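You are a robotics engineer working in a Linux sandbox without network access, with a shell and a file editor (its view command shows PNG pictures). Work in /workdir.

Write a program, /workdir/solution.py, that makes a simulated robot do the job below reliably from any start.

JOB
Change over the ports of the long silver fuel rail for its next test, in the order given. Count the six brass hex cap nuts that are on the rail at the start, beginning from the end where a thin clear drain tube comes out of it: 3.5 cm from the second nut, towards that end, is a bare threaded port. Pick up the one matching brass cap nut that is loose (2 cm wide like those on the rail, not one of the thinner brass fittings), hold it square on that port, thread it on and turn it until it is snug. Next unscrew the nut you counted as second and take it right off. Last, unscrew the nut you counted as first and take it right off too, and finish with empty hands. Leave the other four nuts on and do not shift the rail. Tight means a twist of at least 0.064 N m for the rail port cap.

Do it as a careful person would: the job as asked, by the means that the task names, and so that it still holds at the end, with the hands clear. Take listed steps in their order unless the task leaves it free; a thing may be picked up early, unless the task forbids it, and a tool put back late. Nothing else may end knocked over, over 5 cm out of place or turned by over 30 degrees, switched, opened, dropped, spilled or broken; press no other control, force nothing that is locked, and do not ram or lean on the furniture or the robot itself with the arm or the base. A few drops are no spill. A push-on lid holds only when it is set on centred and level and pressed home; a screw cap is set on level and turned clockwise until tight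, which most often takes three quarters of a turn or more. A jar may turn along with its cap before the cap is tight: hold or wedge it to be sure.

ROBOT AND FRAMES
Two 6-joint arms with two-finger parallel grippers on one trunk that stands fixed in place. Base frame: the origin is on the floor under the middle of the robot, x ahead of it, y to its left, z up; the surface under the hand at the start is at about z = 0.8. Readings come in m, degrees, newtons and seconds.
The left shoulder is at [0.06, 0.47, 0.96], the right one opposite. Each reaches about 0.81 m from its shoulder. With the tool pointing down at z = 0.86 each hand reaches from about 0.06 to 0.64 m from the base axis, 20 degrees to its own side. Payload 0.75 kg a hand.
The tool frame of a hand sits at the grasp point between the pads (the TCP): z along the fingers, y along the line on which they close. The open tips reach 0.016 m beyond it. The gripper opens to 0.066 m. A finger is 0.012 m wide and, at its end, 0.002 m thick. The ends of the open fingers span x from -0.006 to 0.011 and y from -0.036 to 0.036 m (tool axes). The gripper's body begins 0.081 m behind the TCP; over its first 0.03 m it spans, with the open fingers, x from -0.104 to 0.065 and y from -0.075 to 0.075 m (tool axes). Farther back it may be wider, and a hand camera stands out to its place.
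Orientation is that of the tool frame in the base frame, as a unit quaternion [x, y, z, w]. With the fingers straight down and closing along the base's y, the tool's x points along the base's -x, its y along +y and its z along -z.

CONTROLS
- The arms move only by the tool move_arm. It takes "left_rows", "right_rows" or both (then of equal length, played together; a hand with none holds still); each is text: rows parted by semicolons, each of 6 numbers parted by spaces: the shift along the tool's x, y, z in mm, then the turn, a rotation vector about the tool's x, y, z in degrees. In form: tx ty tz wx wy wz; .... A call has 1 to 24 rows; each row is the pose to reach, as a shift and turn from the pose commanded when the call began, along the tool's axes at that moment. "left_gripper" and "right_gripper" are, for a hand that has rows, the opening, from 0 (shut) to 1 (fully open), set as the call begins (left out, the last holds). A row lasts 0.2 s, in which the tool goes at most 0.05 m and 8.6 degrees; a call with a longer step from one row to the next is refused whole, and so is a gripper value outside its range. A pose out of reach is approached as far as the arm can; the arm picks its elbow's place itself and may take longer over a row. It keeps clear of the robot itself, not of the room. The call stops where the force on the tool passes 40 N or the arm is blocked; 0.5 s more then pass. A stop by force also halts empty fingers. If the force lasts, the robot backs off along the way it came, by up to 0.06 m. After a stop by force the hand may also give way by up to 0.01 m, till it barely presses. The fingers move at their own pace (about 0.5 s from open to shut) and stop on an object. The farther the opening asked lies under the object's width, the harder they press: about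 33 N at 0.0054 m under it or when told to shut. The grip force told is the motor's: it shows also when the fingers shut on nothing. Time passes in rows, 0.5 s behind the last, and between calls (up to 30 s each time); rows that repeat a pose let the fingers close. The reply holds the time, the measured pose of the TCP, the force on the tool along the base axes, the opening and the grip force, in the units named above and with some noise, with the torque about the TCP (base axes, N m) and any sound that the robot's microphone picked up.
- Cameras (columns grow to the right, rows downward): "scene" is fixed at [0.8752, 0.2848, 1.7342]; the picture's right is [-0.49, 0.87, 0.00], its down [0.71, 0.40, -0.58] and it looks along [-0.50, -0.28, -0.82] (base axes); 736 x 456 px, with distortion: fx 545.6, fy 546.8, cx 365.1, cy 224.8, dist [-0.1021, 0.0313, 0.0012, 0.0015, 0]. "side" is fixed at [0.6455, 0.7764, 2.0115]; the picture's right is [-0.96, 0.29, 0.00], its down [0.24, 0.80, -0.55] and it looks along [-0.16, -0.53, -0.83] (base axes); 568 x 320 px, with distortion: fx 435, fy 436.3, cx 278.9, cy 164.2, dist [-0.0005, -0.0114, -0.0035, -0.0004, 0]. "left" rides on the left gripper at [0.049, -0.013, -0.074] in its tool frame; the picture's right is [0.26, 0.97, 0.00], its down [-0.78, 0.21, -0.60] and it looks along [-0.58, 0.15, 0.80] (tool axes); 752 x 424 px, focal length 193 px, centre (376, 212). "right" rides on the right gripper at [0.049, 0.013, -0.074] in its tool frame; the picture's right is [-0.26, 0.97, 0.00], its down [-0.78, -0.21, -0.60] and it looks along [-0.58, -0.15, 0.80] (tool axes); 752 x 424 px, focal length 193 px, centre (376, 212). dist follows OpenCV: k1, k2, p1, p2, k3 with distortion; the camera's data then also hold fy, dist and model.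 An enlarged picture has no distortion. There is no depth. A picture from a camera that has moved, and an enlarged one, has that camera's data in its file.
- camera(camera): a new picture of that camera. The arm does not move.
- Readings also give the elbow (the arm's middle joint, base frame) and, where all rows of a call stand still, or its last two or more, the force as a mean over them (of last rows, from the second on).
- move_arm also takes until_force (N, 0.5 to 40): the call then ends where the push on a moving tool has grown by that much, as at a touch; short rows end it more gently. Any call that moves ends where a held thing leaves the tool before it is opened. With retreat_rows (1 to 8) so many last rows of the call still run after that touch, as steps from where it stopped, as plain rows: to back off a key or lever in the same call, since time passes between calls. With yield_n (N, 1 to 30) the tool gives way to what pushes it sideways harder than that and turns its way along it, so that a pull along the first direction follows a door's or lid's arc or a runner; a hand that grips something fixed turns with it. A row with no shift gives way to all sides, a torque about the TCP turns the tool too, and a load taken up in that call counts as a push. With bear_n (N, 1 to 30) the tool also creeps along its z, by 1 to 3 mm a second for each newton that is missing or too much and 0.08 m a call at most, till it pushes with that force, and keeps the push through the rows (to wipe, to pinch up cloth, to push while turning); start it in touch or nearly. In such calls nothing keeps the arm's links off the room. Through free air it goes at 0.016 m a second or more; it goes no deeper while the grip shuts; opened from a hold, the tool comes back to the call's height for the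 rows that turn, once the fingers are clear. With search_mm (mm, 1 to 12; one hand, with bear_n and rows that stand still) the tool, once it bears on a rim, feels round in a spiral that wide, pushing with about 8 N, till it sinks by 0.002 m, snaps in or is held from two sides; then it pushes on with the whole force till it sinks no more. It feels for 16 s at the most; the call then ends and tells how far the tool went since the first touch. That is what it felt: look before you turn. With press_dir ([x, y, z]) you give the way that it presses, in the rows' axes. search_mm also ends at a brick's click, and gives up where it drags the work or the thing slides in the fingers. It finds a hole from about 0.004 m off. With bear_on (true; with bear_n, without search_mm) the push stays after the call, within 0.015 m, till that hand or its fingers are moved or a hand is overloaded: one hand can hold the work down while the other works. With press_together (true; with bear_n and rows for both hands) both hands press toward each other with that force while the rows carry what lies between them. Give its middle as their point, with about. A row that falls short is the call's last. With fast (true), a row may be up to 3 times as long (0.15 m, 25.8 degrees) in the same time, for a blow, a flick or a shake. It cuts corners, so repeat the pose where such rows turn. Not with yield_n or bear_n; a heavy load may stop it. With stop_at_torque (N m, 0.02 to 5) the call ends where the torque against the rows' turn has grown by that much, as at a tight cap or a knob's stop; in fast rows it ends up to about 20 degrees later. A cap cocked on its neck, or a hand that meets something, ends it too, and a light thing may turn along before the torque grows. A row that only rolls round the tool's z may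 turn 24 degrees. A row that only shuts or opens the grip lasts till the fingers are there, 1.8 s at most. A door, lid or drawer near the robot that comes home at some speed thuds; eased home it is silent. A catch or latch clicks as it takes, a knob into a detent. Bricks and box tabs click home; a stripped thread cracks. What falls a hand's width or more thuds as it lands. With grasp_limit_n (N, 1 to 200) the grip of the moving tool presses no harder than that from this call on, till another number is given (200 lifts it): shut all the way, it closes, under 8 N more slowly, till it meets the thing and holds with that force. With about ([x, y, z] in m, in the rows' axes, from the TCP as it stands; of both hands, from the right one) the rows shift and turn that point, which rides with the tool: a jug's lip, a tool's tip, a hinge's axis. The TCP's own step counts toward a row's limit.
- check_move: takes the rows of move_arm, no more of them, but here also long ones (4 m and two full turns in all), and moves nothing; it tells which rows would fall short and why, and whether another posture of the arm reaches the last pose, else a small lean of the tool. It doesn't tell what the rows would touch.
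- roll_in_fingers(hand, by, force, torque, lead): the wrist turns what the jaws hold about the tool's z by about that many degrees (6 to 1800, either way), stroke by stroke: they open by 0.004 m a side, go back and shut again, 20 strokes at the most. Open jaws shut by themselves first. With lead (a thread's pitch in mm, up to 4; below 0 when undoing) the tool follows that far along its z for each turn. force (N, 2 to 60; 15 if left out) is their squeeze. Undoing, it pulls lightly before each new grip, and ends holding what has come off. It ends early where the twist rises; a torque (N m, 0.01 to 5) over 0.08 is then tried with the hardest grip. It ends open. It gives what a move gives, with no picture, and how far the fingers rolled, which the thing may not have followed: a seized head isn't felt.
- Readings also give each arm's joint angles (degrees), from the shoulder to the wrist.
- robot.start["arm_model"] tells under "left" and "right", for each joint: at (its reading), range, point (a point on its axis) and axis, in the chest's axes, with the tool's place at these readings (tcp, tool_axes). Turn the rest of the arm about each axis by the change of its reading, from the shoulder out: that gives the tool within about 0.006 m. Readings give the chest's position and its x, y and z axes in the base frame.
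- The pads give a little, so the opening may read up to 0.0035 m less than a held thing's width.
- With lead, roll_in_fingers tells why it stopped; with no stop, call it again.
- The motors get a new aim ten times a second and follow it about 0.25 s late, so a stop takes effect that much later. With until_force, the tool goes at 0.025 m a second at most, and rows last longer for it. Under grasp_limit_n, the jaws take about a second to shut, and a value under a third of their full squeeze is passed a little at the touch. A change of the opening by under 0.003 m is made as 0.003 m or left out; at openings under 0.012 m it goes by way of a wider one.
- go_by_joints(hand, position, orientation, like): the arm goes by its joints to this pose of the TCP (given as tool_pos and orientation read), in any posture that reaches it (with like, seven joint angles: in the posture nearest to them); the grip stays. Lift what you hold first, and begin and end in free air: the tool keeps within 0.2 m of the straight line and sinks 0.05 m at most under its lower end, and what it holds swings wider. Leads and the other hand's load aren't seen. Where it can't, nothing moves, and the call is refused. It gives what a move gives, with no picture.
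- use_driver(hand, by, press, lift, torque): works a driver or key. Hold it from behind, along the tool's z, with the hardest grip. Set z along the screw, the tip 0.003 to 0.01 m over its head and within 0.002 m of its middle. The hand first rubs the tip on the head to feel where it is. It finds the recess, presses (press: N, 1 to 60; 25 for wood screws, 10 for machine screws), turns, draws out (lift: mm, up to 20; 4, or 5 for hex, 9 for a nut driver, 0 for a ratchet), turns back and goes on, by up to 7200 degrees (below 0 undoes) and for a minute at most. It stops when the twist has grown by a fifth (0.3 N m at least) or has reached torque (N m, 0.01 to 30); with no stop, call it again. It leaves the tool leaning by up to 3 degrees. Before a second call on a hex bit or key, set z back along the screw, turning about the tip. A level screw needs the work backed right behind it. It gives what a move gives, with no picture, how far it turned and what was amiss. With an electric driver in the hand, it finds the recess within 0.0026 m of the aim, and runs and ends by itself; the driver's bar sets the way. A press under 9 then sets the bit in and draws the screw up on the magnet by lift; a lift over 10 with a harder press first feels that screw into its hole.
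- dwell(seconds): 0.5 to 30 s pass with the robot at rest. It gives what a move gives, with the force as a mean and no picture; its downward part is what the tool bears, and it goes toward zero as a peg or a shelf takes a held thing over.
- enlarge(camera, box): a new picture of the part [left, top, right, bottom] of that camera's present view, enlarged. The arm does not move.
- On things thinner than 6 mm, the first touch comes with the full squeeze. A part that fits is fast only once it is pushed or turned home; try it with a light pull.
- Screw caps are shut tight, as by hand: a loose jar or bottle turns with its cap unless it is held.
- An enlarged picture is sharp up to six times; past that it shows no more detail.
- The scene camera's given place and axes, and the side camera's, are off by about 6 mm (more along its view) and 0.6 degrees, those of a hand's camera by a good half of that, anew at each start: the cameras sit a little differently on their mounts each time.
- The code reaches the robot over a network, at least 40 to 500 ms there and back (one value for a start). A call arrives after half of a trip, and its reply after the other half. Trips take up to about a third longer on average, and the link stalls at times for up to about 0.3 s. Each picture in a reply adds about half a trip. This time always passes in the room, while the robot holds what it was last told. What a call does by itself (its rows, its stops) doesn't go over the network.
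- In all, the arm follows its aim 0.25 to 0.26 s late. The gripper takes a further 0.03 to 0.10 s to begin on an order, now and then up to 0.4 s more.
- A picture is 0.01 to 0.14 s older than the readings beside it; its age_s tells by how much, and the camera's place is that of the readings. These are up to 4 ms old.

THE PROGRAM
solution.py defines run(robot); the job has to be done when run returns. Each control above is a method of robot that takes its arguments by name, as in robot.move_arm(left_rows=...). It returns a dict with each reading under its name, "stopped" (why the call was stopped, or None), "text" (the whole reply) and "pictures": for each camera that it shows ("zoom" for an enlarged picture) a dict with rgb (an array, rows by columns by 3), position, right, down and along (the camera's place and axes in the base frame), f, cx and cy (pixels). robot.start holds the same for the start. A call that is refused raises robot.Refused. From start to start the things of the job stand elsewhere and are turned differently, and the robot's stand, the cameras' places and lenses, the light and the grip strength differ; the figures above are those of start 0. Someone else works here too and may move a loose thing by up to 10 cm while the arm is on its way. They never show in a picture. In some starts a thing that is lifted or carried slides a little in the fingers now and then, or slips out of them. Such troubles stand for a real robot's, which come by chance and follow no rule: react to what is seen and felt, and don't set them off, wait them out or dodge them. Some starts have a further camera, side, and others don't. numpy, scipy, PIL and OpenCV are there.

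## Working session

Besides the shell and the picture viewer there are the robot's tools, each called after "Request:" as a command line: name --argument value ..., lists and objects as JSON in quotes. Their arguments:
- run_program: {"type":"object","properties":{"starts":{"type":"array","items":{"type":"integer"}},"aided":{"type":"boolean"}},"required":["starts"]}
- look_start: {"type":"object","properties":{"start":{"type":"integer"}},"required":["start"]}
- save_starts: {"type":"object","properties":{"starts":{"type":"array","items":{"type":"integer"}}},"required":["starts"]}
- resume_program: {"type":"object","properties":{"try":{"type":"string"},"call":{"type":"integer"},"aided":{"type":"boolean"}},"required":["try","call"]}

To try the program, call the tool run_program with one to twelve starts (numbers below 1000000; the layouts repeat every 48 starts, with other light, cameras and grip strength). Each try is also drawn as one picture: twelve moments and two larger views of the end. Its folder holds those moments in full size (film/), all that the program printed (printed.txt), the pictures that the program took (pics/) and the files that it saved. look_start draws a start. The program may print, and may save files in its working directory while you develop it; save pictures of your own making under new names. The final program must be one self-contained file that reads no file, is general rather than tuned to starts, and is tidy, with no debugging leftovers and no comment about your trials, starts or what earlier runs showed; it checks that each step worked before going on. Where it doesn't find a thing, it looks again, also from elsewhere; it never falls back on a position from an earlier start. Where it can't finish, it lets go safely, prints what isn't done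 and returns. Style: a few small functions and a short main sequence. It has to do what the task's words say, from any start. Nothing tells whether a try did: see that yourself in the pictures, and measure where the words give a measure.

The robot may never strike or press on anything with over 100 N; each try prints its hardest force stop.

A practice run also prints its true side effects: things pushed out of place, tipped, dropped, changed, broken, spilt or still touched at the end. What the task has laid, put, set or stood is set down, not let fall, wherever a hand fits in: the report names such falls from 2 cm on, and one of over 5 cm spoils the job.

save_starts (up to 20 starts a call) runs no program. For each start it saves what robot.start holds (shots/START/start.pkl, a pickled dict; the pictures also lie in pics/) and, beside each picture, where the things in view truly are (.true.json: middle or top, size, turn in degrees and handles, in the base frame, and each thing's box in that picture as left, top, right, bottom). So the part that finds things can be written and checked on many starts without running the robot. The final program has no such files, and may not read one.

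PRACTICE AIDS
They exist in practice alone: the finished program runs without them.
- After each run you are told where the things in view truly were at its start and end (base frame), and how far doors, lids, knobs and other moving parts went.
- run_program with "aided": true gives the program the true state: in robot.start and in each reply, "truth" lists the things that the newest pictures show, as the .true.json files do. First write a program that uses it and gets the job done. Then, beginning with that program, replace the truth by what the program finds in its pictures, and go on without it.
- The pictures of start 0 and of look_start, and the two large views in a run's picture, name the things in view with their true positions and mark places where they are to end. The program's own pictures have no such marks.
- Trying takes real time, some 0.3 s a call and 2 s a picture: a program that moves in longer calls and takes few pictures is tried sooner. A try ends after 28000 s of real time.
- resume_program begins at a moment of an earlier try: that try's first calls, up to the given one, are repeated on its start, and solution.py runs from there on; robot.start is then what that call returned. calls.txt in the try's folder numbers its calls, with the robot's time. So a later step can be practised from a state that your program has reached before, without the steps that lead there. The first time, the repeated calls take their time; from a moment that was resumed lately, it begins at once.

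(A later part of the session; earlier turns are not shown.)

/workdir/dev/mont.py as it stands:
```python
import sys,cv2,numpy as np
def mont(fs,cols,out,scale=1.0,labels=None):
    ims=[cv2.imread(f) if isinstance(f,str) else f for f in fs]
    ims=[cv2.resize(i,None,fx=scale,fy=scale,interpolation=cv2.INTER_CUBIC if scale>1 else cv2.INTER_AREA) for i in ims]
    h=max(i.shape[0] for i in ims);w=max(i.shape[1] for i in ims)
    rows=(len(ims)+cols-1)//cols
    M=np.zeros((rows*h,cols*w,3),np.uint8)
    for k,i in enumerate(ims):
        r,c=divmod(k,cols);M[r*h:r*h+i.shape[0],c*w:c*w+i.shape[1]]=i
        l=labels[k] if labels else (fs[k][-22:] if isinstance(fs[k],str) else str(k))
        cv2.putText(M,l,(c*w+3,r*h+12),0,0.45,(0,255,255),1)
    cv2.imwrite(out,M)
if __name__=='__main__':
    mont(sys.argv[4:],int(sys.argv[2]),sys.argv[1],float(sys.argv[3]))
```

```bash
cd /workdir; cat > dev/lib0.py <<'E'
import numpy as np, cv2, pickle
from scipy.spatial.transform import Rotation as Rot, Slerp
np.set_printoptions(precision=4,suppress=True,linewidth=150)
DOWN=np.diag([-1.,1,-1])
def project(cam,P):
    P=np.atleast_2d(P)-cam['position']
    x=P@cam['right']/(P@cam['along']);y=P@cam['down']/(P@cam['along'])
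    if 'dist' in cam:
        k1,k2,p1,p2,k3=cam['dist'];r=x*x+y*y;s=1+k1*r+k2*r*r+k3*r**3
        x,y=x*s+2*p1*x*y+p2*(r+2*x*x),y*s+p1*(r+2*y*y)+2*p2*x*y
    return np.c_[cam['cx']+cam['f']*x,cam['cy']+cam.get('fy',cam['f'])*y]
def tool(az,lean=0,roll=0):
    return (Rot.from_euler('z',az,degrees=True)*Rot.from_euler('y',-lean,degrees=True)).as_matrix()@DOWN@Rot.from_euler('z',roll,degrees=True).as_matrix()
LOG=[]
def keep(tag,r):
    LOG.append((tag,r)); pickle.dump(LOG,open('log.pkl','wb')); return r
class Arm:
    def __init__(s,robot,side):
        s.robot,s.side=robot,side; s.read(robot.start); s.cp,s.cR=s.p.copy(),s.R.copy()
    def read(s,r):
        s.r=r;s.p=np.array(r[s.side+'_tool_pos']);s.R=Rot.from_quat(r[s.side+'_orientation']).as_matrix();s.w=r[s.side+'_width']
    def show(s,tag):
        r=s.r;k=s.side
        print(tag,'t',r['time_s'],'p',s.p,'dp',(s.p-s.cp)*1000,'dR',Rot.from_matrix(s.R@s.cR.T).as_rotvec(degrees=True).round(2),'F',r[k+'_ft_force'],'T',r[k+'_torque'],'w',s.w,r[k+'_grasp_force'],r['stopped'])
    def path(s,poses,grip=None,**kw):
        rows=';'.join(' '.join('%.3f'%v for v in np.r_[s.cR.T@(p-s.cp)*1000,Rot.from_matrix(s.cR.T@R).as_rotvec(degrees=True)]) for p,R in poses)
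        kw[s.side+'_rows']=rows
        if grip is not None: kw[s.side+'_gripper']=grip
        r=s.robot.move_arm(**kw); s.cp,s.cR=poses[-1]; s.read(r); return r
    def go(s,p,R=None,grip=None,step=0.03,astep=7,hold=0,**kw):
        p=np.array(p,float);R=s.cR if R is None else R
        rv=Rot.from_matrix(R@s.cR.T).as_rotvec()
        n=int(max(1,np.ceil(np.linalg.norm(p-s.cp)/step),np.ceil(np.degrees(np.linalg.norm(rv))/astep)))
        poses=[(s.cp+(p-s.cp)*t,Rot.from_rotvec(rv*t).as_matrix()@s.cR) for t in np.arange(1,n+1)/n]+[(p,R)]*hold
        for i in range(0,len(poses),20): r=s.path(poses[i:i+20],grip,**kw)
        return r
    def settle(s,p,R,n=3,tag=''):
        for i in range(n):
            s.go(s.cp+(p-s.p),R@s.R.T@s.cR,hold=1); s.show(tag+' settle %s'%((s.p-p)*1000))
def caps_truth(r):
    return [t for t in r['truth'] if t['name']=='rail port cap']
E
cat > dev/e1.py <<'E'
def run(robot):
    st=robot.start
    print(type(st['truth']),str(st['truth'])[:1500])
    C=np.array([t['centre'] for t in caps_truth(st)])
    loose=C[C[:,2]<.85][0];on=C[C[:,2]>.85];on=on[np.argsort(on[:,1])]
    u=on[-1]-on[0];u/=np.linalg.norm(u);port=on[1]-.035*u
    cam=st['pictures']['scene']
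    for P in (loose,(port+on[1])/2):
        x,y=project(cam,P)[0]
        r=keep('z',robot.enlarge(camera='scene',box=[x-40,y-30,x+40,y+30])); print(r['text'],{k:(v if k!='rgb' else v.shape) for k,v in r['pictures']['zoom'].items()})
    a=Arm(robot,'right')
    R=tool(60)
    for z in (.92,.86,.83):
        p=np.r_[loose[:2],z]
        r=a.go(a.cp+p-a.p,R,hold=2);a.show('go');print(r['text'][:1200],list(r['pictures']))
        a.settle(p,R,2)
        keep('c',robot.camera(camera='right'))
    r=keep('z',robot.enlarge(camera='right',box=[300,130,460,270])); print(r['text'][:300],{k:(v if k!='rgb' else v.shape) for k,v in r['pictures']['zoom'].items()})
    a.go(a.cp+[0,0,.14]);a.show('up')
    for z in (.97,.92,.90):
        p=np.r_[port[:2],z]
        r=a.go(a.cp+p-a.p,tool(90),hold=2,grip=0.5);a.show('go')
        a.settle(p,tool(90),2)
        keep('c',robot.camera(camera='right'))
    r=keep('z',robot.enlarge(camera='right',box=[300,130,460,270]))
    a.go(a.cp+[0,0,.1],grip=0);a.show('up')
    keep('c',robot.camera(camera='right'))
    r=keep('z',robot.enlarge(camera='right',box=[300,130,460,270]))
E
cat dev/lib0.py dev/e1.py > solution.py
```

```text
(no output)
```

Request:
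run_program --starts '[3]' --aided true

```text
start 3: the program ran to its end; ended at 29 s after 32 calls; force stops 0; side effects: none; picture: runs/003_start3/film.png
truly, at the start (base frame, m): fuel rail assembly middle [0.477, 0.047, 0.844], turned -179.0 degrees; rail port cap middle [0.391, 0.163, 0.879], turned -179.0 degrees; rail port cap middle [0.396, 0.014, 0.879], turned -179.0 degrees; rail port cap middle [0.39, 0.199, 0.879], turned -179.0 degrees; rail port cap middle [0.401, -0.167, 0.879], turned -179.0 degrees; rail port cap middle [0.3, 0.0, 0.811], turned -90.0 degrees; rail port cap middle [0.388, 0.276, 0.879], turned -179.0 degrees; holder drain tube middle [0.454, 0.079, 0.845]; rail port cap middle [0.386, 0.312, 0.879], turned -179.0 degrees; rail drain tube middle [0.239, -0.3, 0.838]
truly, at the end (base frame, m): fuel rail assembly middle [0.477, 0.047, 0.844], turned -179.0 degrees; rail port cap middle [0.396, 0.014, 0.879], turned -179.0 degrees; holder drain tube middle [0.454, 0.079, 0.845]; rail port cap middle [0.401, -0.167, 0.879], turned -179.0 degrees; rail port cap middle [0.3, 0.0, 0.811], turned -90.0 degrees; rail port cap middle [0.391, 0.163, 0.879], turned -179.0 degrees; rail port cap middle [0.39, 0.199, 0.879], turned -179.0 degrees; rail port cap middle [0.388, 0.276, 0.879], turned -179.0 degrees; rail port cap middle [0.386, 0.312, 0.879], turned -179.0 degrees; large centring ring middle [0.683, 0.018, 0.807], turned -90.0 degrees; drilled centring ring middle [0.689, -0.095, 0.807], turned -90.0 degrees; rail drain tube middle [0.239, -0.3, 0.838]; small centring ring middle [0.684, 0.121, 0.807], turned -90.0 degrees; short cap screw middle [0.739, 0.145, 0.808], turned -90.0 degrees;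 short cap screw middle [0.757, 0.147, 0.808], turned -90.0 degrees
, 0.0], [0.0, 0.0, 1.0]] []
 settle [-0.9 -1.  -2.5] t 12.2 p [ 0.2991 -0.001   0.8275] dp [0.5 1.9 3.2] dR [ 0.17 -0.3   0.  ] F [-6.8, -13.5, 2.2] T [0.37, -0.18, -0.04] w 0.066 0.1 None
 settle [-1.1 -1.7 -2.5] t 13.2 p [ 0.2989 -0.0017  0.8275] dp [-0.6  0.2  0.7] dR [-0.2  -0.11  0.  ] F [-6.0, -11.7, 0.6] T [0.37, -0.18, -0.01] w 0.066 0.1 None
3.03 times; it has an f, cx and cy of its own {'position': array([ 0.2636, -0.0368,  0.9011]), 'right': array([-0.7093,  0.7049, -0.0031]), 'down': array([0.5664, 0.5725, 0.5928]), 'along': array([ 0.4197,  0.4186, -0.8054]), 'f': 585.2, 'cx': 363.9, 'cy': 248.3, 'age_s': 0.027, 'rgb': (424, 752, 3)}
up t 15.4 p [ 0.2982 -0.0039  0.9433] dp [ -1.3  -2.  -23.5] dR [-2.73  1.07 -0.09] F [-7.6, -15.6, -14.3] T [0.32, -0.21, -0.03] w 0.066 0.0 None
go t 17.1 p [ 0.3896 -0.0192  0.994 ] dp [-8.7955 -0.2171  0.5   ] dR [ 0.08 -0.08 -2.92] F [-11.9, -14.7, -3.5] T [0.25, -0.27, -0.1] w 0.033 0.1 None
 settle [ -1.3955   1.7829 -12.9   ] t 18.1 p [ 0.3957 -0.0192  0.9571] dp [-10.191    1.5657 -12.4   ] dR [-1.24  0.86 -2.75] F [14.9, 20.6, 5.5] T [-0.3, 0.27, 0.0] w 0.033 0.1 None
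 settle [-0.2955  0.2829 -9.7   ] t 19.2 p [ 0.3968 -0.0207  0.9603] dp [-10.4865   1.8486 -22.1   ] dR [-1.85  1.39 -2.59] F [-4.1, -3.8, -9.5] T [0.4, -0.17, 0.0] w 0.033 0.2 None
go t 20.9 p [ 0.3978 -0.0231  0.9253] dp [ -9.782   -0.2686 -16.8   ] dR [-1.3   0.97 -2.19] F [19.6, 26.7, 4.7] T [-0.41, 0.2, 0.03] w 0.033 0.1 None
 settle [ 1.3045 -0.9171 -5.4   ] t 21.9 p [ 0.3984 -0.0219  0.9146] dp [ -8.4775  -1.1857 -22.2   ] dR [-1.7   1.22 -3.08] F [22.8, 28.2, 3.4] T [-0.29, 0.29, -0.06] w 0.033 0.1 None
 settle [ 0.1045 -0.4171  0.4   ] t 23.0 p [ 0.3972 -0.0214  0.9204] dp [ -8.373   -1.6029 -21.8   ] dR [-1.71  1.21 -2.76] F [18.1, 24.0, 0.5] T [0.02, 0.03, -0.05] w 0.033 0.1 None
go t 24.5 p [ 0.3971 -0.0204  0.9216] dp [-8.3685 -1.02   -0.2   ] dR [-0.08 -0.08 -2.75] F [-18.4, -25.6, -5.8] T [0.43, -0.17, 0.02] w 0.033 0.1 None
 settle [0.6045 1.5829 4.9   ] t 25.6 p [ 0.3977 -0.0194  0.9049] dp [-7.764   0.5628  4.7   ] dR [ 0.17 -0.48 -2.76] F [1.1, 0.9, 4.5] T [-0.17, 0.25, -0.08] w 0.033 0.0 None
 settle [-1.6955  0.1829 -5.6   ] t 26.6 p [ 0.3954 -0.0208  0.8944] dp [-9.4595  0.7457 -0.9   ] dR [ 0.07 -0.25 -2.75] F [0.5, 1.9, 3.4] T [-0.12, -0.06, -0.03] w 0.033 0.1 None
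up t 28.6 p [ 0.3945 -0.021   0.9883] dp [-10.3595   0.5457  -7.    ] dR [ 0.14 -0.17 -2.67] F [-7.9, -11.6, -2.1] T [0.24, -0.33, -0.05] w 0.0 26.1 None
```

```bash
cd /workdir/runs/003_start3; ls . pics film; head -c 7500 printed.txt | tail -c 6200; cat calls.txt | cut -c1-200 | head -12
```

```text
.:
calls.txt
film
film.png
log.pkl
pics
printed.txt
solution.py

film:
00_0s.png
01_6s.png
02_6s.png
03_11s.png
04_11s.png
05_17s.png
06_17s.png
07_23s.png
08_23s.png
09_29s.png
10_29s.png
11_29s.png

pics:
000_left.json
000_left.png
000_right.json
000_right.png
000_scene.json
000_scene.png
000_side.json
000_side.png
001_zoom.json
001_zoom.png
002_zoom.json
002_zoom.png
007_right.json
007_right.png
011_right.json
011_right.png
016_right.json
016_right.png
017_zoom.json
017_zoom.png
023_right.json
023_right.png
028_right.json
028_right.png
032_right.json
032_right.png
033_zoom.json
033_zoom.png
036_right.json
036_right.png
037_zoom.json
037_zoom.png
0.022], 'yaw': -179.0, 'tilt': 0, 'foot_top_z': [0.868, 0.89]}, {'name': 'rail drain tube', 'centre': [0.239, -0.3, 0.838], 'corners': [[0.364, -0.251, 0.846], [0.364, -0.251, 0.846], [0.111, -0.328, 0.854], [0.111,
7.58 times; it has an f, cx and cy of its own {'position': array([ 1.0457, -0.7408,  1.6915]), 'right': array([0.7129, 0.7013, 0.    ]), 'down': array([ 0.4418, -0.4491, -0.7766]), 'along': array([-0.5446,  0.5537, -0.63  ]), 'f': 4275.9, 'cx': 405.7, 'cy': 159.7, 'age_s': 0.092, 'rgb': (454, 736, 3)}
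7.58 times; it has an f, cx and cy of its own {'position': array([ 1.0457, -0.7408,  1.6915]), 'right': array([0.7129, 0.7013, 0.    ]), 'down': array([ 0.4418, -0.4491, -0.7766]), 'along': array([-0.5446,  0.5537, -0.63  ]), 'f': 4275.9, 'cx': 186.1, 'cy': 183.3, 'age_s': 0.121, 'rgb': (454, 736, 3)}
go t 3.5 p [ 0.2999 -0.0034  0.9205] dp [-0.1 -3.4  0.5] dR [-0.26 -0.02 -0.25] F [-6.3, -14.0, -0.3] T [-0.34, 0.2, -0.03] w 0.066 0.0 None
time_s: 3.5
left_tool_pos: [0.2707, 0.1031, 1.0846]
left_orientation: [0.001, 1.0, 0.004, -0.004]
left_ft_force: [-1.5, 2.1, -0.9]
left_mean force: [-1.31, 1.4, -1.61]
left_torque: [-0.07, -0.14, 0.02]
left_width: 0.066
left_grasp_force: 0.0
left_joint angles: [60.0, 13.8, 0.0, 67.2, 0.2, 99.8, 59.9]
left_elbow: [0.1252, 0.3581, 1.2371]
right_tool_pos: [0.2999, -0.0034, 0.9205]
right_orientation: [-0.498, 0.867, -0.002, -0.001]
right_ft_force: [-6.3, -14.0, -0.3]
right_mean force: [-8.74, -17.97, -1.68]
right_torque: [-0.34, 0.2, -0.03]
right_width: 0.066
right_grasp_force: 0.0
right_joint angles: [62.9, 37.1, 0.0, 61.1, -0.2, 82.0, 3.0]
right_elbow: [0.1638, -0.2671, 1.1629]
right joints allow a turn about the tool's z of: [170.0, -170.0]
chest position: [-0.0, -0.0, 0.9602]
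chest axes: [[1.0, 0.0, 0.0], [0.0, 1.0, 0.0], [0.0, 0.0, 1.0]] []
 settle [0.5 1.2 0.3] t 4.6 p [0.3005 0.0012 0.9203] dp [ 0.4 -2.2  0.8] dR [-0.24 -0.27 -0.25] F [-11.0, -21.9, -3.3] T [0.38, -0.15, -0.01] w 0.066 0.1 None
 settle [0.5 1.3 0.3] t 5.6 p [0.3005 0.0013 0.9203] dp [ 0.9 -0.9  1.1] dR [-0.23 -0.53 -0.25] F [-4.2, -8.8, 0.0] T [0.11, 0.0, -0.01] w 0.066 0.0 None
go t 7.5 p [0.3008 0.0015 0.8654] dp [1.7 0.6 6.5] dR [ 0.39 -0.44  0.1 ] F [1.1, 4.6, 5.3] T [-0.35, 0.2, 0.0] w 0.066 0.1 None
time_s: 7.5
left_tool_pos: [0.2708, 0.1032, 1.0847]
left_orientation: [0.001, 1.0, 0.004, -0.004]
left_ft_force: [-1.6, 1.8, 0.3]
left_mean force: [-0.96, 1.06, -1.15]
left_torque: [-0.06, -0.11, 0.0]
left_width: 0.066
left_grasp_force: 0.0
left_joint angles: [60.0, 13.8, 0.0, 67.1, 0.2, 99.8, 59.9]
left_elbow: [0.1252, 0.3581, 1.2371]
right_tool_pos: [0.3008, 0.0015, 0.8654]
right_orientation: [-0.501, 0.866, 0.001, 0.005]
right_ft_force: [1.1, 4.6, 5.3]
right_mean force: [1.49, 4.01, 5.95]
right_torque: [-0.35, 0.2, 0.0]
right_width: 0.066
right_grasp_force: 0.1
right_joint angles: [63.0, 40.4, 0.0, 66.1, -0.2, 73.0, 3.0]
right_elbow: [0.1692, -0.256, 1.1499]
right joints allow a turn about the tool's z of: [170.0, -170.0]
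chest position: [-0.0, -0.0, 0.9602]
chest axes: [[1.0, 0.0, 0.0], [0.0, 1.0, 0.0], [0.0, 0.0, 1.0]] []
 settle [0.4 0.9 0. ] t 8.6 p [0.3004 0.0009 0.86  ] dp [2.1 1.5 6.5] dR [ 0.4  -0.69  0.2 ] F [1.7, 3.6, 5.5] T [-0.3, 0.14, -0.01] w 0.066 0.1 None
 settle [-0.8  0.9 -0.9] t 9.6 p [0.2992 0.0009 0.8591] dp [1.3 2.4 5.6] dR [ 0.5  -0.64  0.04] F [0.2, 2.3, 4.9] T [-0.03, -0.1, 0.08] w 0.066 0.0 None
go t 11.1 p [0.3001 0.0005 0.8301] dp [1.4 2.9 5.7] dR [ 0.43 -0.28  0.  ] F [2.0, 4.4, 4.2] T [-0.33, 0.29, -0.05] w 0.066 0.0 None
time_s: 11.1
left_tool_pos: [0.2708, 0.1032, 1.0847]
left_orientation: [0.001, 1.0, 0.004, -0.004]
left_ft_force: [-0.5, 1.0, -1.4]
left_mean force: [-0.8, 1.24, -0.8]
left_torque: [-0.01, -0.12, 0.04]
left_width: 0.066
left_grasp_force: 0.2
left_joint angles: [60.0, 13.8, 0.0, 67.1, 0.2, 99.8, 59.9]
left_elbow: [0.1252, 0.3581, 1.2371]
right_tool_pos: [0.3001, 0.0005, 0.8301]
right_orientation: [-0.5, 0.866, 0.002, 0.004]
right_ft_force: [2.0, 4.4, 4.2]
right_mean force: [1.96, 4.33, 5.3]
right_torque: [-0.33, 0.29, -0.05]
right_width: 0.066
right_grasp_force: 0.0
right_joint angles: [63.0, 42.8, 0.0, 68.6, -0.1, 68.1, 3.0]
right_elbow: [0.172, -0.2491, 1.14]
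right joints allow a turn about the tool's z of: [170.0, -170.0]
chest position: [-0.0, -0.0, 0.9602]
chest axes: [[1.0, 0.0, 0.0], [0.0, 1.0, 0.0], [0.0, 0.0, 1.0]] []
 settle [-0.9 -1.  -2.5] t 12.2 p [ 0.2991 -0.001   0.8275] dp [0.5 1.9 3.2] dR [ 0.17 -0.3   0.  ] F [-6.8, -13.5, 2.2] T [0.37, -0.18, -0.04] w 0.066 0.1 None
 settle [-1.1 -1.7 -2.5] t 13.2 p [ 0.2989 -0.0017  0.8275] dp [-0.6  0.2  0.7] dR [-0.2  -0.11  0.  ] F [-6.0, -11.7, 0.6] T [0.37, -0.18, -0.01] w 0.066 0.1 None
3.03 times; it has an f, cx and cy of its own {'position': array([ 0.2636, -0.0368,  0.9011]), 'right': array([-0.7093,  0.7049, -0.0031]), 'down': array([0.5664, 0.5725, 0.5928]), 'along': array([ 0.4197,  0.4186, -0.8054]), 'f': 585.2, 'cx': 363.9, 'cy': 248.3, 'age_s': 0.027, 'rgb': (424, 752, 3)}
up t 15.4 p [ 0.2982 -0.0039  0.9433] dp [ -1.3  -2.  -23.5] dR [-2.73  1.07 -0.09] F [-7.6, -15.6, -14.3] T [0.32, -0.21, -0.03] w 0.066 0.0 None
go t 17.1 p [ 0.3896 -0.0192  0.994 ] dp [-8.7955 -0.2171  0.5   ] dR [ 0.08 -0.08 -2.92] F [-11.9, -14.7, -3.5] T [0.25, -0.27, -0.1] w 0.033 0.1 None
 settle [ -1.3955   1.7829 -12.9   ] t 18.1 p [ 0.3957 -0.0192  0.9571] dp [-10.191    1.5657 -12.4   ] dR [-1.24  0.86 -2.75] F [14.9, 20.6, 5.5] T [-0.3, 0.27, 0.0] w 0.033 0.1 None
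 settle [-0.2955  0.2829 -9.7   ] t 19.2 p [ 0.3968 -0.0207  0.9603] dp [-10.4865   1.8486 -22.1   ] dR [-1.85  1.39 -2.59] F [-4.1, -3.8, -9.5] T [0.4, -0.17, 0.0] w 0.033 0.2 None
go t 20.9 p [ 0.3978 -0.0231  0.9253] dp [ -9.782   -0.2686 -16.8   ] dR [-1.3   0.97 -2.19] F [19.6, 26.7, 4.7] T [-0.41, 0.2, 0.03] w 0.033 0.1 None
 settle [ 1.3045 -0.9171 -5.4   ] t 21.9 p [ 0.3984 -0.0219  0.9146] dp [ -8.4775  -1.1857 -22.2   ] dR [-1.7   1.22 -3.08] F [22.8, 28.2, 3.4] T [-0.29, 0.29, -0.06] w 0.033 0.1 None
 settle [ 0.1045 -0.4171  0.4   ] t 23.0 p [ 0.3972 -0.0214  0.9204] dp [ -8.373   -1.6029 -21.8   ] dR [-1.71  1.21 -2.76] F [18.1, 24.0, 0.5] T [0.02, 0.03, -0.05] w 0.033 0.1 None
go t 24.5 p [ 0.391 0.2 s enlarge
2 0.4 s enlarge
3 3.5 s move_arm
4 4.6 s move_arm
5 5.6 s move_arm
6 5.8 s camera
7 7.5 s move_arm
8 8.6 s move_arm
9 9.6 s move_arm
10 9.8 s camera
11 11.1 s move_arm
12 12.2 s move_arm
```

View /workdir/runs/003_start3/film.png

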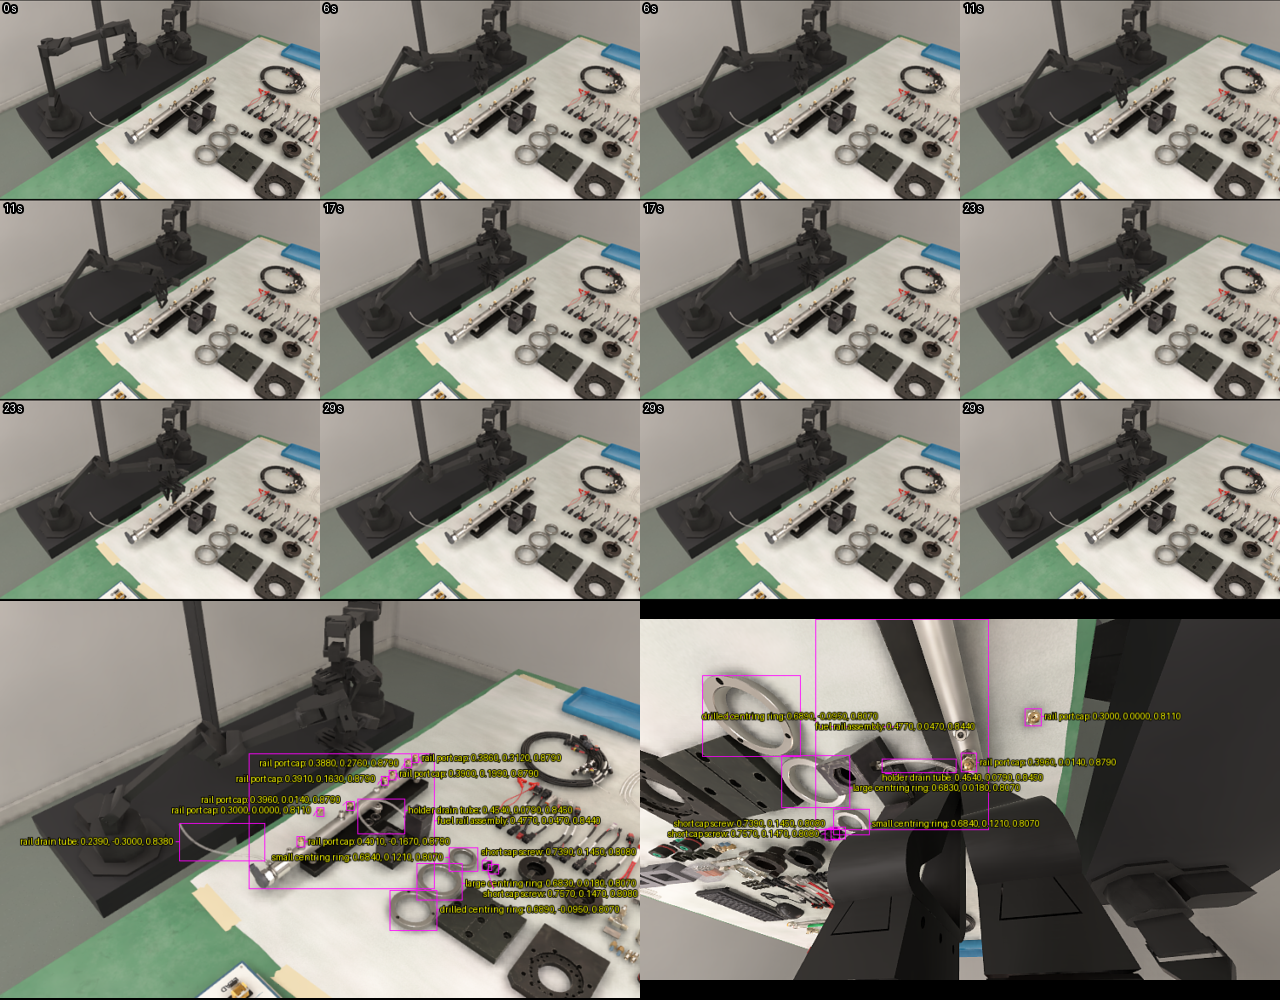

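```bash
cd /workdir/runs/003_start3/pics; python3 /workdir/dev/mont.py /workdir/dev/m.png 2 1 001_zoom.png 002_zoom.png 007_right.png 011_right.png 016_right.png 017_zoom.png;  python3 /workdir/dev/mont.py /workdir/dev/m2.png 2 1 023_right.png 028_right.png 032_right.png 033_zoom.png 036_right.png 037_zoom.png
```

```text
(no output)
```

View /workdir/dev/m.png

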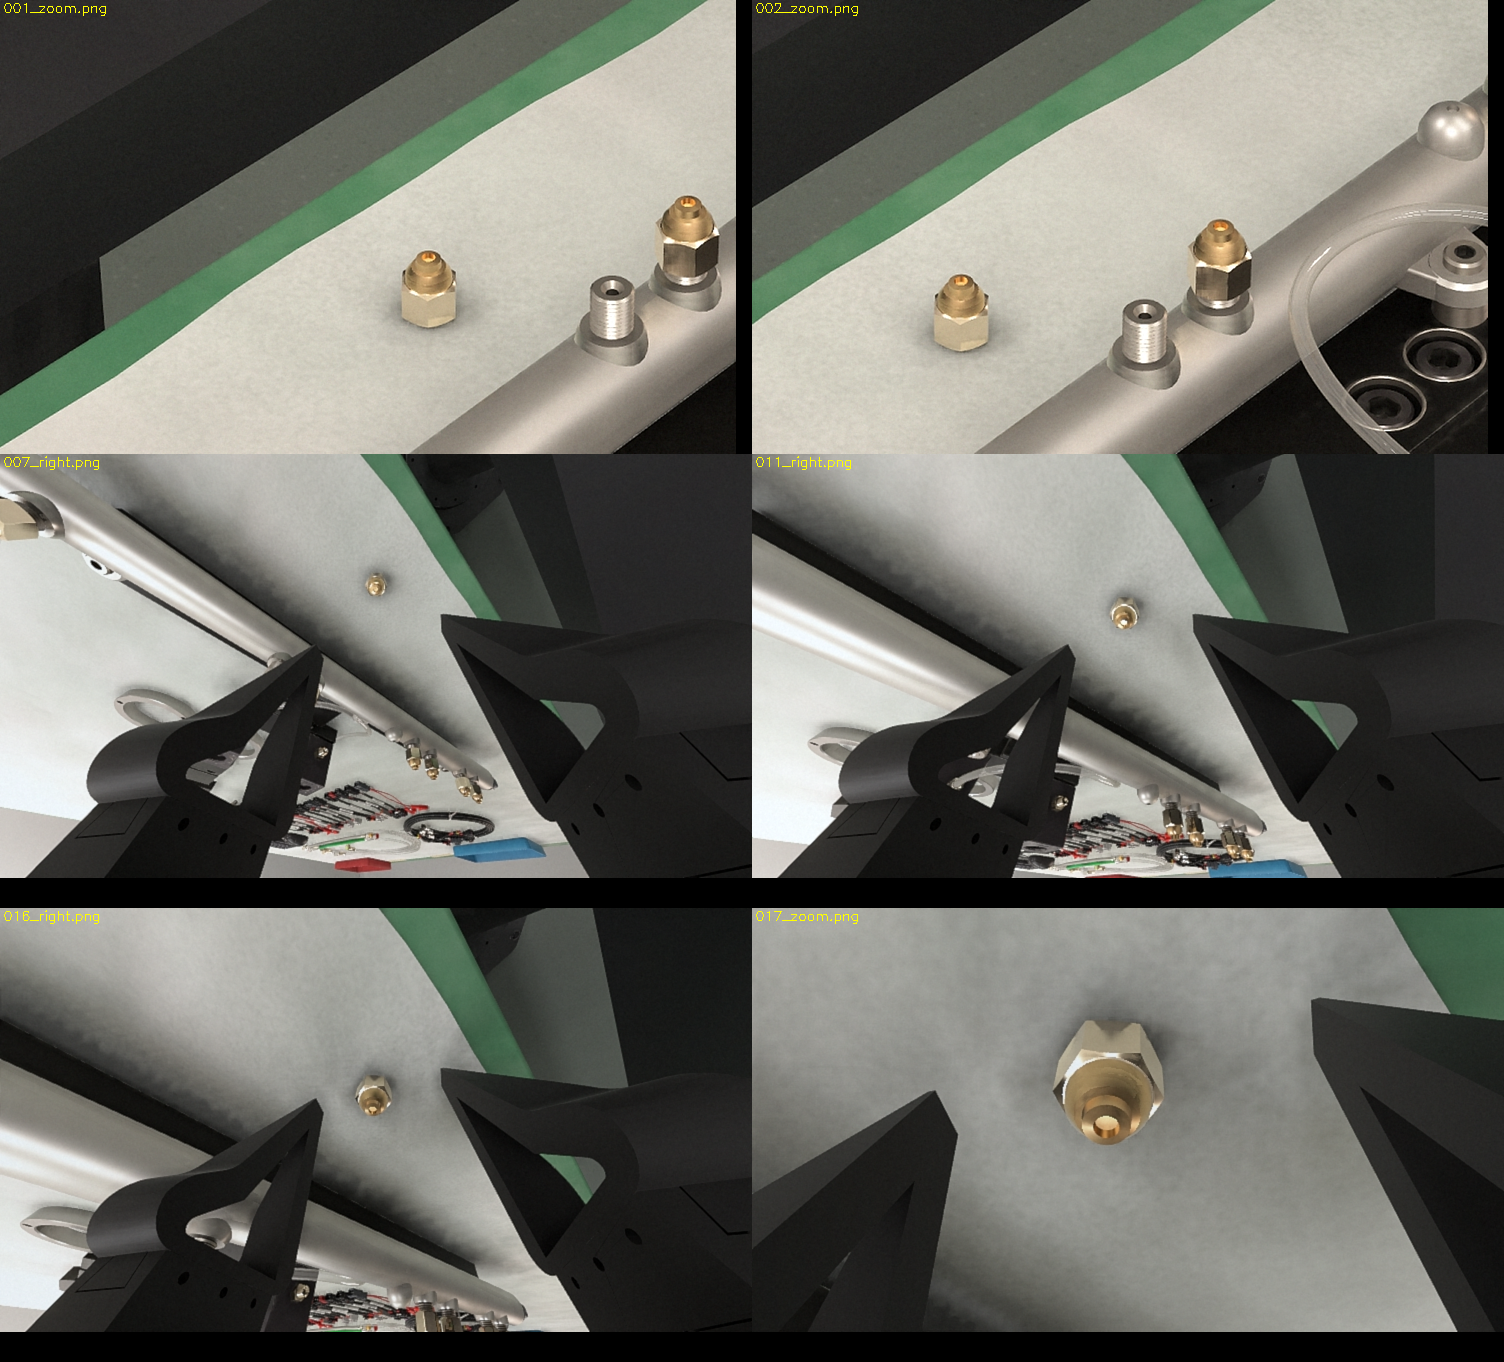

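View /workdir/dev/m2.png

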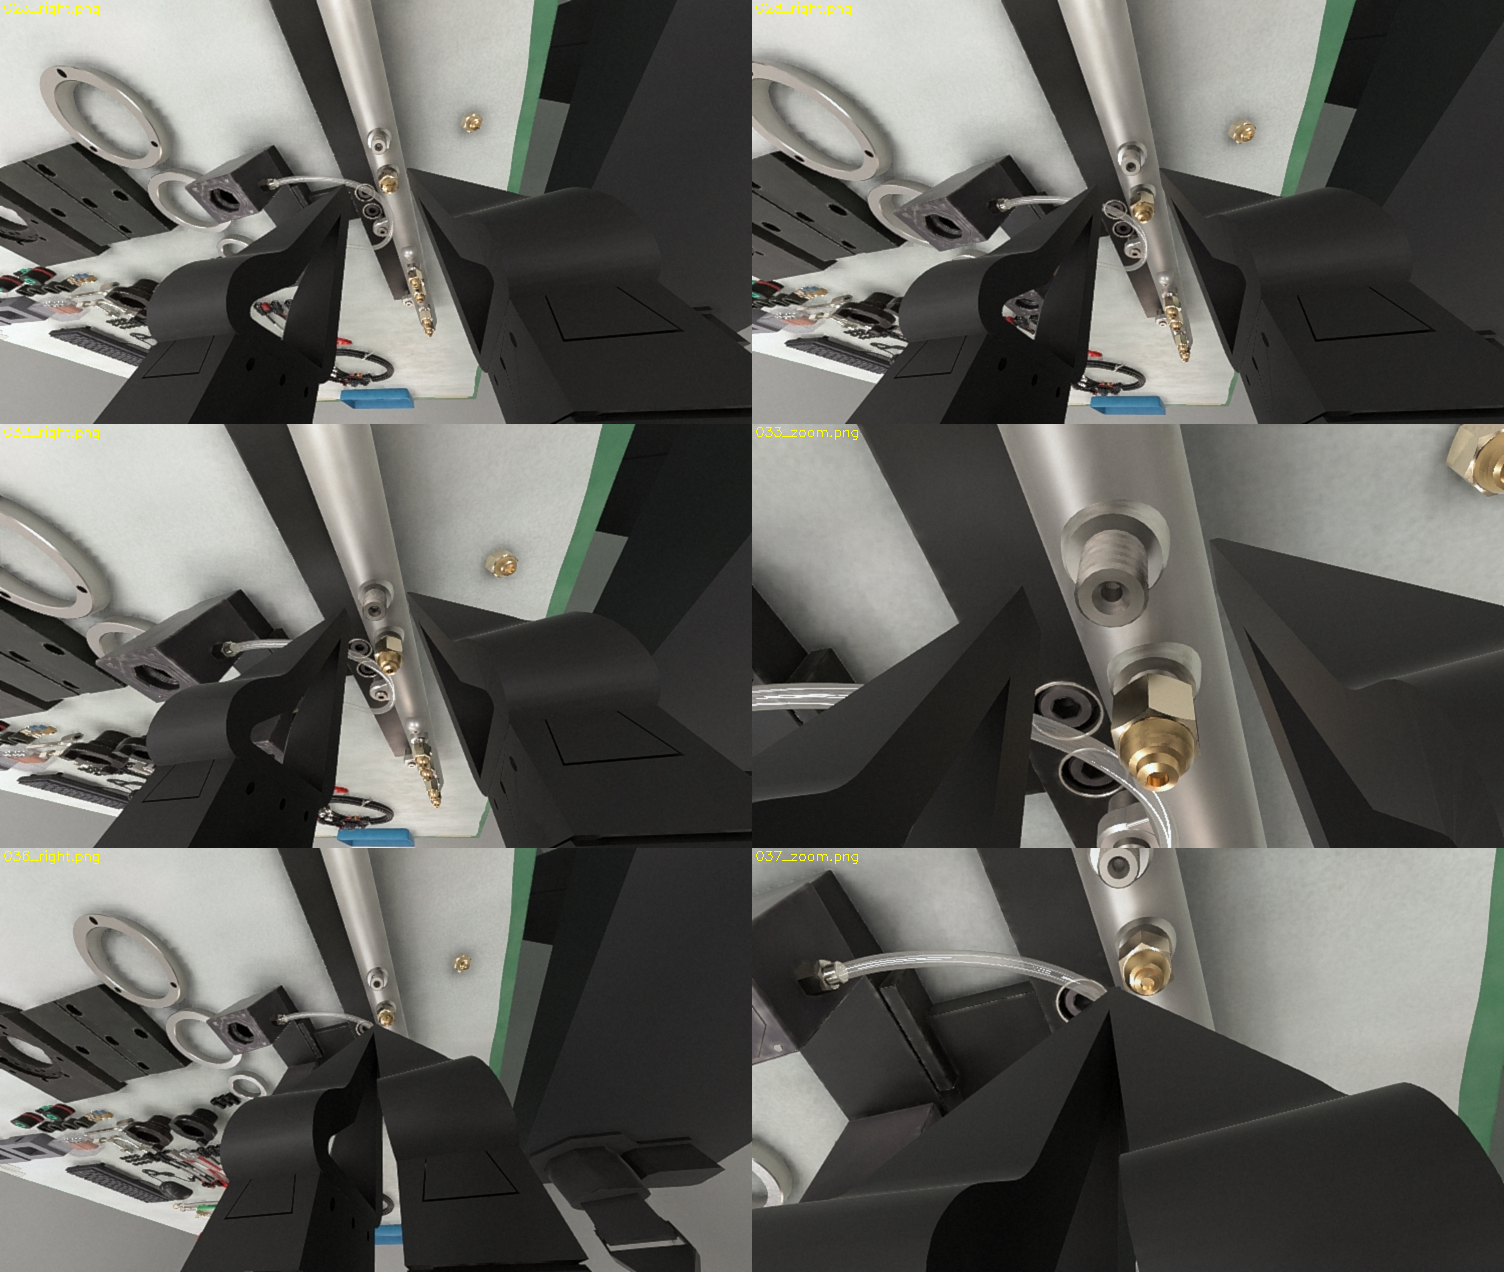

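```bash
cd /workdir; cat >> dev/lib0.py <<'E'
def extra(r):
    return [l for l in r['text'].split('\n') if not l.startswith(('left_','right_','chest','time_s')) and 'joints allow' not in l]
def zoom_at(robot,name,cam,P,k=6):
    h,w=cam['rgb'].shape[:2]
    x,y=project(cam,P)[0]
    return robot.enlarge(camera=name,box=[x-w/k/2,y-h/k/2,x+w/k/2,y+h/k/2])
E
cat > dev/e2.py <<'E'
def run(robot):
    st=robot.start
    C=np.array([t['centre'] for t in caps_truth(st)])
    loose=C[C[:,2]<.85][0];on=C[C[:,2]>.85];on=on[np.argsort(on[:,1])]
    u=on[-1]-on[0];u/=np.linalg.norm(u);port=on[1]-.035*u
    b=Arm(robot,'left'); r=b.go([.35,.45,1.1],tool(0)); print(extra(r))
    a=Arm(robot,'right')
    D=[]
    def rec(tag):
        D.append((tag,a.r['time_s'],a.cp.copy(),a.cR.copy(),a.p.copy(),a.R.copy(),a.r['right_joint angles'],a.r['right_ft_force'],a.r['right_torque'],a.r['right_elbow']))
        if extra(a.r): print(tag,extra(a.r))
    R=tool(53,15)
    p=np.r_[port[:2],.98]
    a.go(p,R,hold=2);rec('go')
    for i in range(4):
        a.read(robot.dwell(seconds=1));rec('dwell')
    rad=np.array([.6,.8,0]);tan=np.array([-.8,.6,0])
    for name,d,n in (('z',[0,0,-.002],15),('z',[0,0,.002],30),('dw',[0,0,0],5),('z',[0,0,-.002],30),('t',tan*.0005,20),('t',-tan*.0005,30),('r',rad*.001,20),('r',-rad*.001,30)):
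        for i in range(n):
            a.go(a.cp+d);rec(name)
    for ax in np.eye(3):
        for sg,n in ((1,10),(-1,15),(1,5)):
            for i in range(n):
                a.go(a.cp,a.cR@Rot.from_rotvec(ax*sg*.3,degrees=True).as_matrix());rec('rot%d'%ax.argmax())
    pickle.dump(D,open('D.pkl','wb'))
    # side views
    for P,az,lean,back,z in ((loose,90,0,.05,.83),(loose,70,20,.03,.86),(port,10,45,.0,.915),(on[1],20,45,.0,.925),(port,60,45,.02,.93)):
        d=np.array([np.cos(np.radians(az)),np.sin(np.radians(az)),0])
        p=np.r_[(P-back*d)[:2],z];R=tool(az,lean)
        a.go(np.r_[a.cp[:2],1.0]);a.go(np.r_[p[:2],1.0],R);print(extra(a.r));a.go(p,R,hold=2);print(extra(a.r));a.show('view')
        r=keep('c',robot.camera(camera='right'))
        keep('z',zoom_at(robot,'right',r['pictures']['right'],P,5))
    a.go(a.cp+[0,0,.1])
E
cat dev/lib0.py dev/e2.py > solution.py
```

```text
(no output)
```

Request:
run_program --starts '[3]' --aided true

```text
start 3: the program ran to its end; ended at 272 s after 302 calls; force stops 0; side effects: none; picture: runs/004_start3/film.png
truly, at the start (base frame, m): fuel rail assembly middle [0.477, 0.047, 0.844], turned -179.0 degrees; rail port cap middle [0.391, 0.163, 0.879], turned -179.0 degrees; rail port cap middle [0.396, 0.014, 0.879], turned -179.0 degrees; rail port cap middle [0.39, 0.199, 0.879], turned -179.0 degrees; rail port cap middle [0.401, -0.167, 0.879], turned -179.0 degrees; rail port cap middle [0.3, 0.0, 0.811], turned -90.0 degrees; rail port cap middle [0.388, 0.276, 0.879], turned -179.0 degrees; holder drain tube middle [0.454, 0.079, 0.845]; rail port cap middle [0.386, 0.312, 0.879], turned -179.0 degrees; rail drain tube middle [0.239, -0.3, 0.838]
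truly, at the end (base frame, m): fuel rail assembly middle [0.477, 0.047, 0.844], turned -179.0 degrees; rail port cap middle [0.396, 0.014, 0.879], turned -179.0 degrees; rail port cap middle [0.401, -0.167, 0.879], turned -179.0 degrees; holder drain tube middle [0.454, 0.079, 0.845]; rail port cap middle [0.3, 0.0, 0.811], turned -90.0 degrees; rail port cap middle [0.391, 0.163, 0.879], turned -179.0 degrees; rail port cap middle [0.386, 0.312, 0.879], turned -179.0 degrees; rail port cap middle [0.39, 0.199, 0.879], turned -179.0 degrees; rail port cap middle [0.388, 0.276, 0.879], turned -179.0 degrees; rail drain tube middle [0.239, -0.3, 0.838]; large centring ring middle [0.683, 0.018, 0.807], turned -90.0 degrees; drilled centring ring middle [0.689, -0.095, 0.807], turned -90.0 degrees; small centring ring middle [0.684, 0.121, 0.807], turned -90.0 degrees; crocodile clip middle [0.635, 0.527, 0.804], turned -90.0 degrees; clip jaw lever middle [0.635, 0.54, 0.804], turned to -0.0 degrees (shut 0.0, open 26.0); two-clip lead middle [0.655, 0.427, 0.802]
truly, parts that move: clip jaw lever turns from 0 (shut) to 26 (open) degrees: -0 at the start, -0 to -0 on the way, -0 at the end; clip jaw lever turns from 0 (shut) to 26 (open) degrees: -0 at the start, -0 to -0 on the way, -0 at the end; clip jaw lever turns from 0 (shut) to 26 (open) degrees: -0 at the start, -0 to -0 on the way, -0 at the end
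[]
[]
[]
view t 247.9 p [ 0.3015 -0.0479  0.8386] dp [1.5 2.1 8.6] dR [ 0.57 -0.41 -0.16] F [2.9, 2.9, 5.7] T [-0.34, 0.3, -0.02] w 0.066 0.0 None
[]
[]
view t 253.9 p [ 0.2918 -0.0268  0.867 ] dp [2.0606 1.3908 7.    ] dR [ 0.4  -0.67 -0.12] F [2.1, 3.3, 6.4] T [-0.39, 0.17, 0.05] w 0.066 0.1 None
[]
[]
view t 260.4 p [ 0.3976 -0.0206  0.9236] dp [0.5045 0.3829 8.6   ] dR [ 0.72 -0.5  -0.53] F [1.2, 2.6, 6.4] T [-0.25, 0.08, -0.35] w 0.066 0.0 None
[]
[]
view t 264.8 p [0.3955 0.0137 0.9338] dp [-0.5 -0.3  8.8] dR [ 0.39 -0.15 -0.41] F [0.7, 4.8, 5.7] T [-0.3, 0.06, -0.33] w 0.066 0.0 None
[]
[]
view t 270.0 p [ 0.3865 -0.0376  0.9384] dp [-0.5955  0.7034  8.4   ] dR [ 0.71 -0.38  0.04] F [2.2, 2.0, 6.0] T [-0.28, 0.27, 0.2] w 0.066 0.1 None
```

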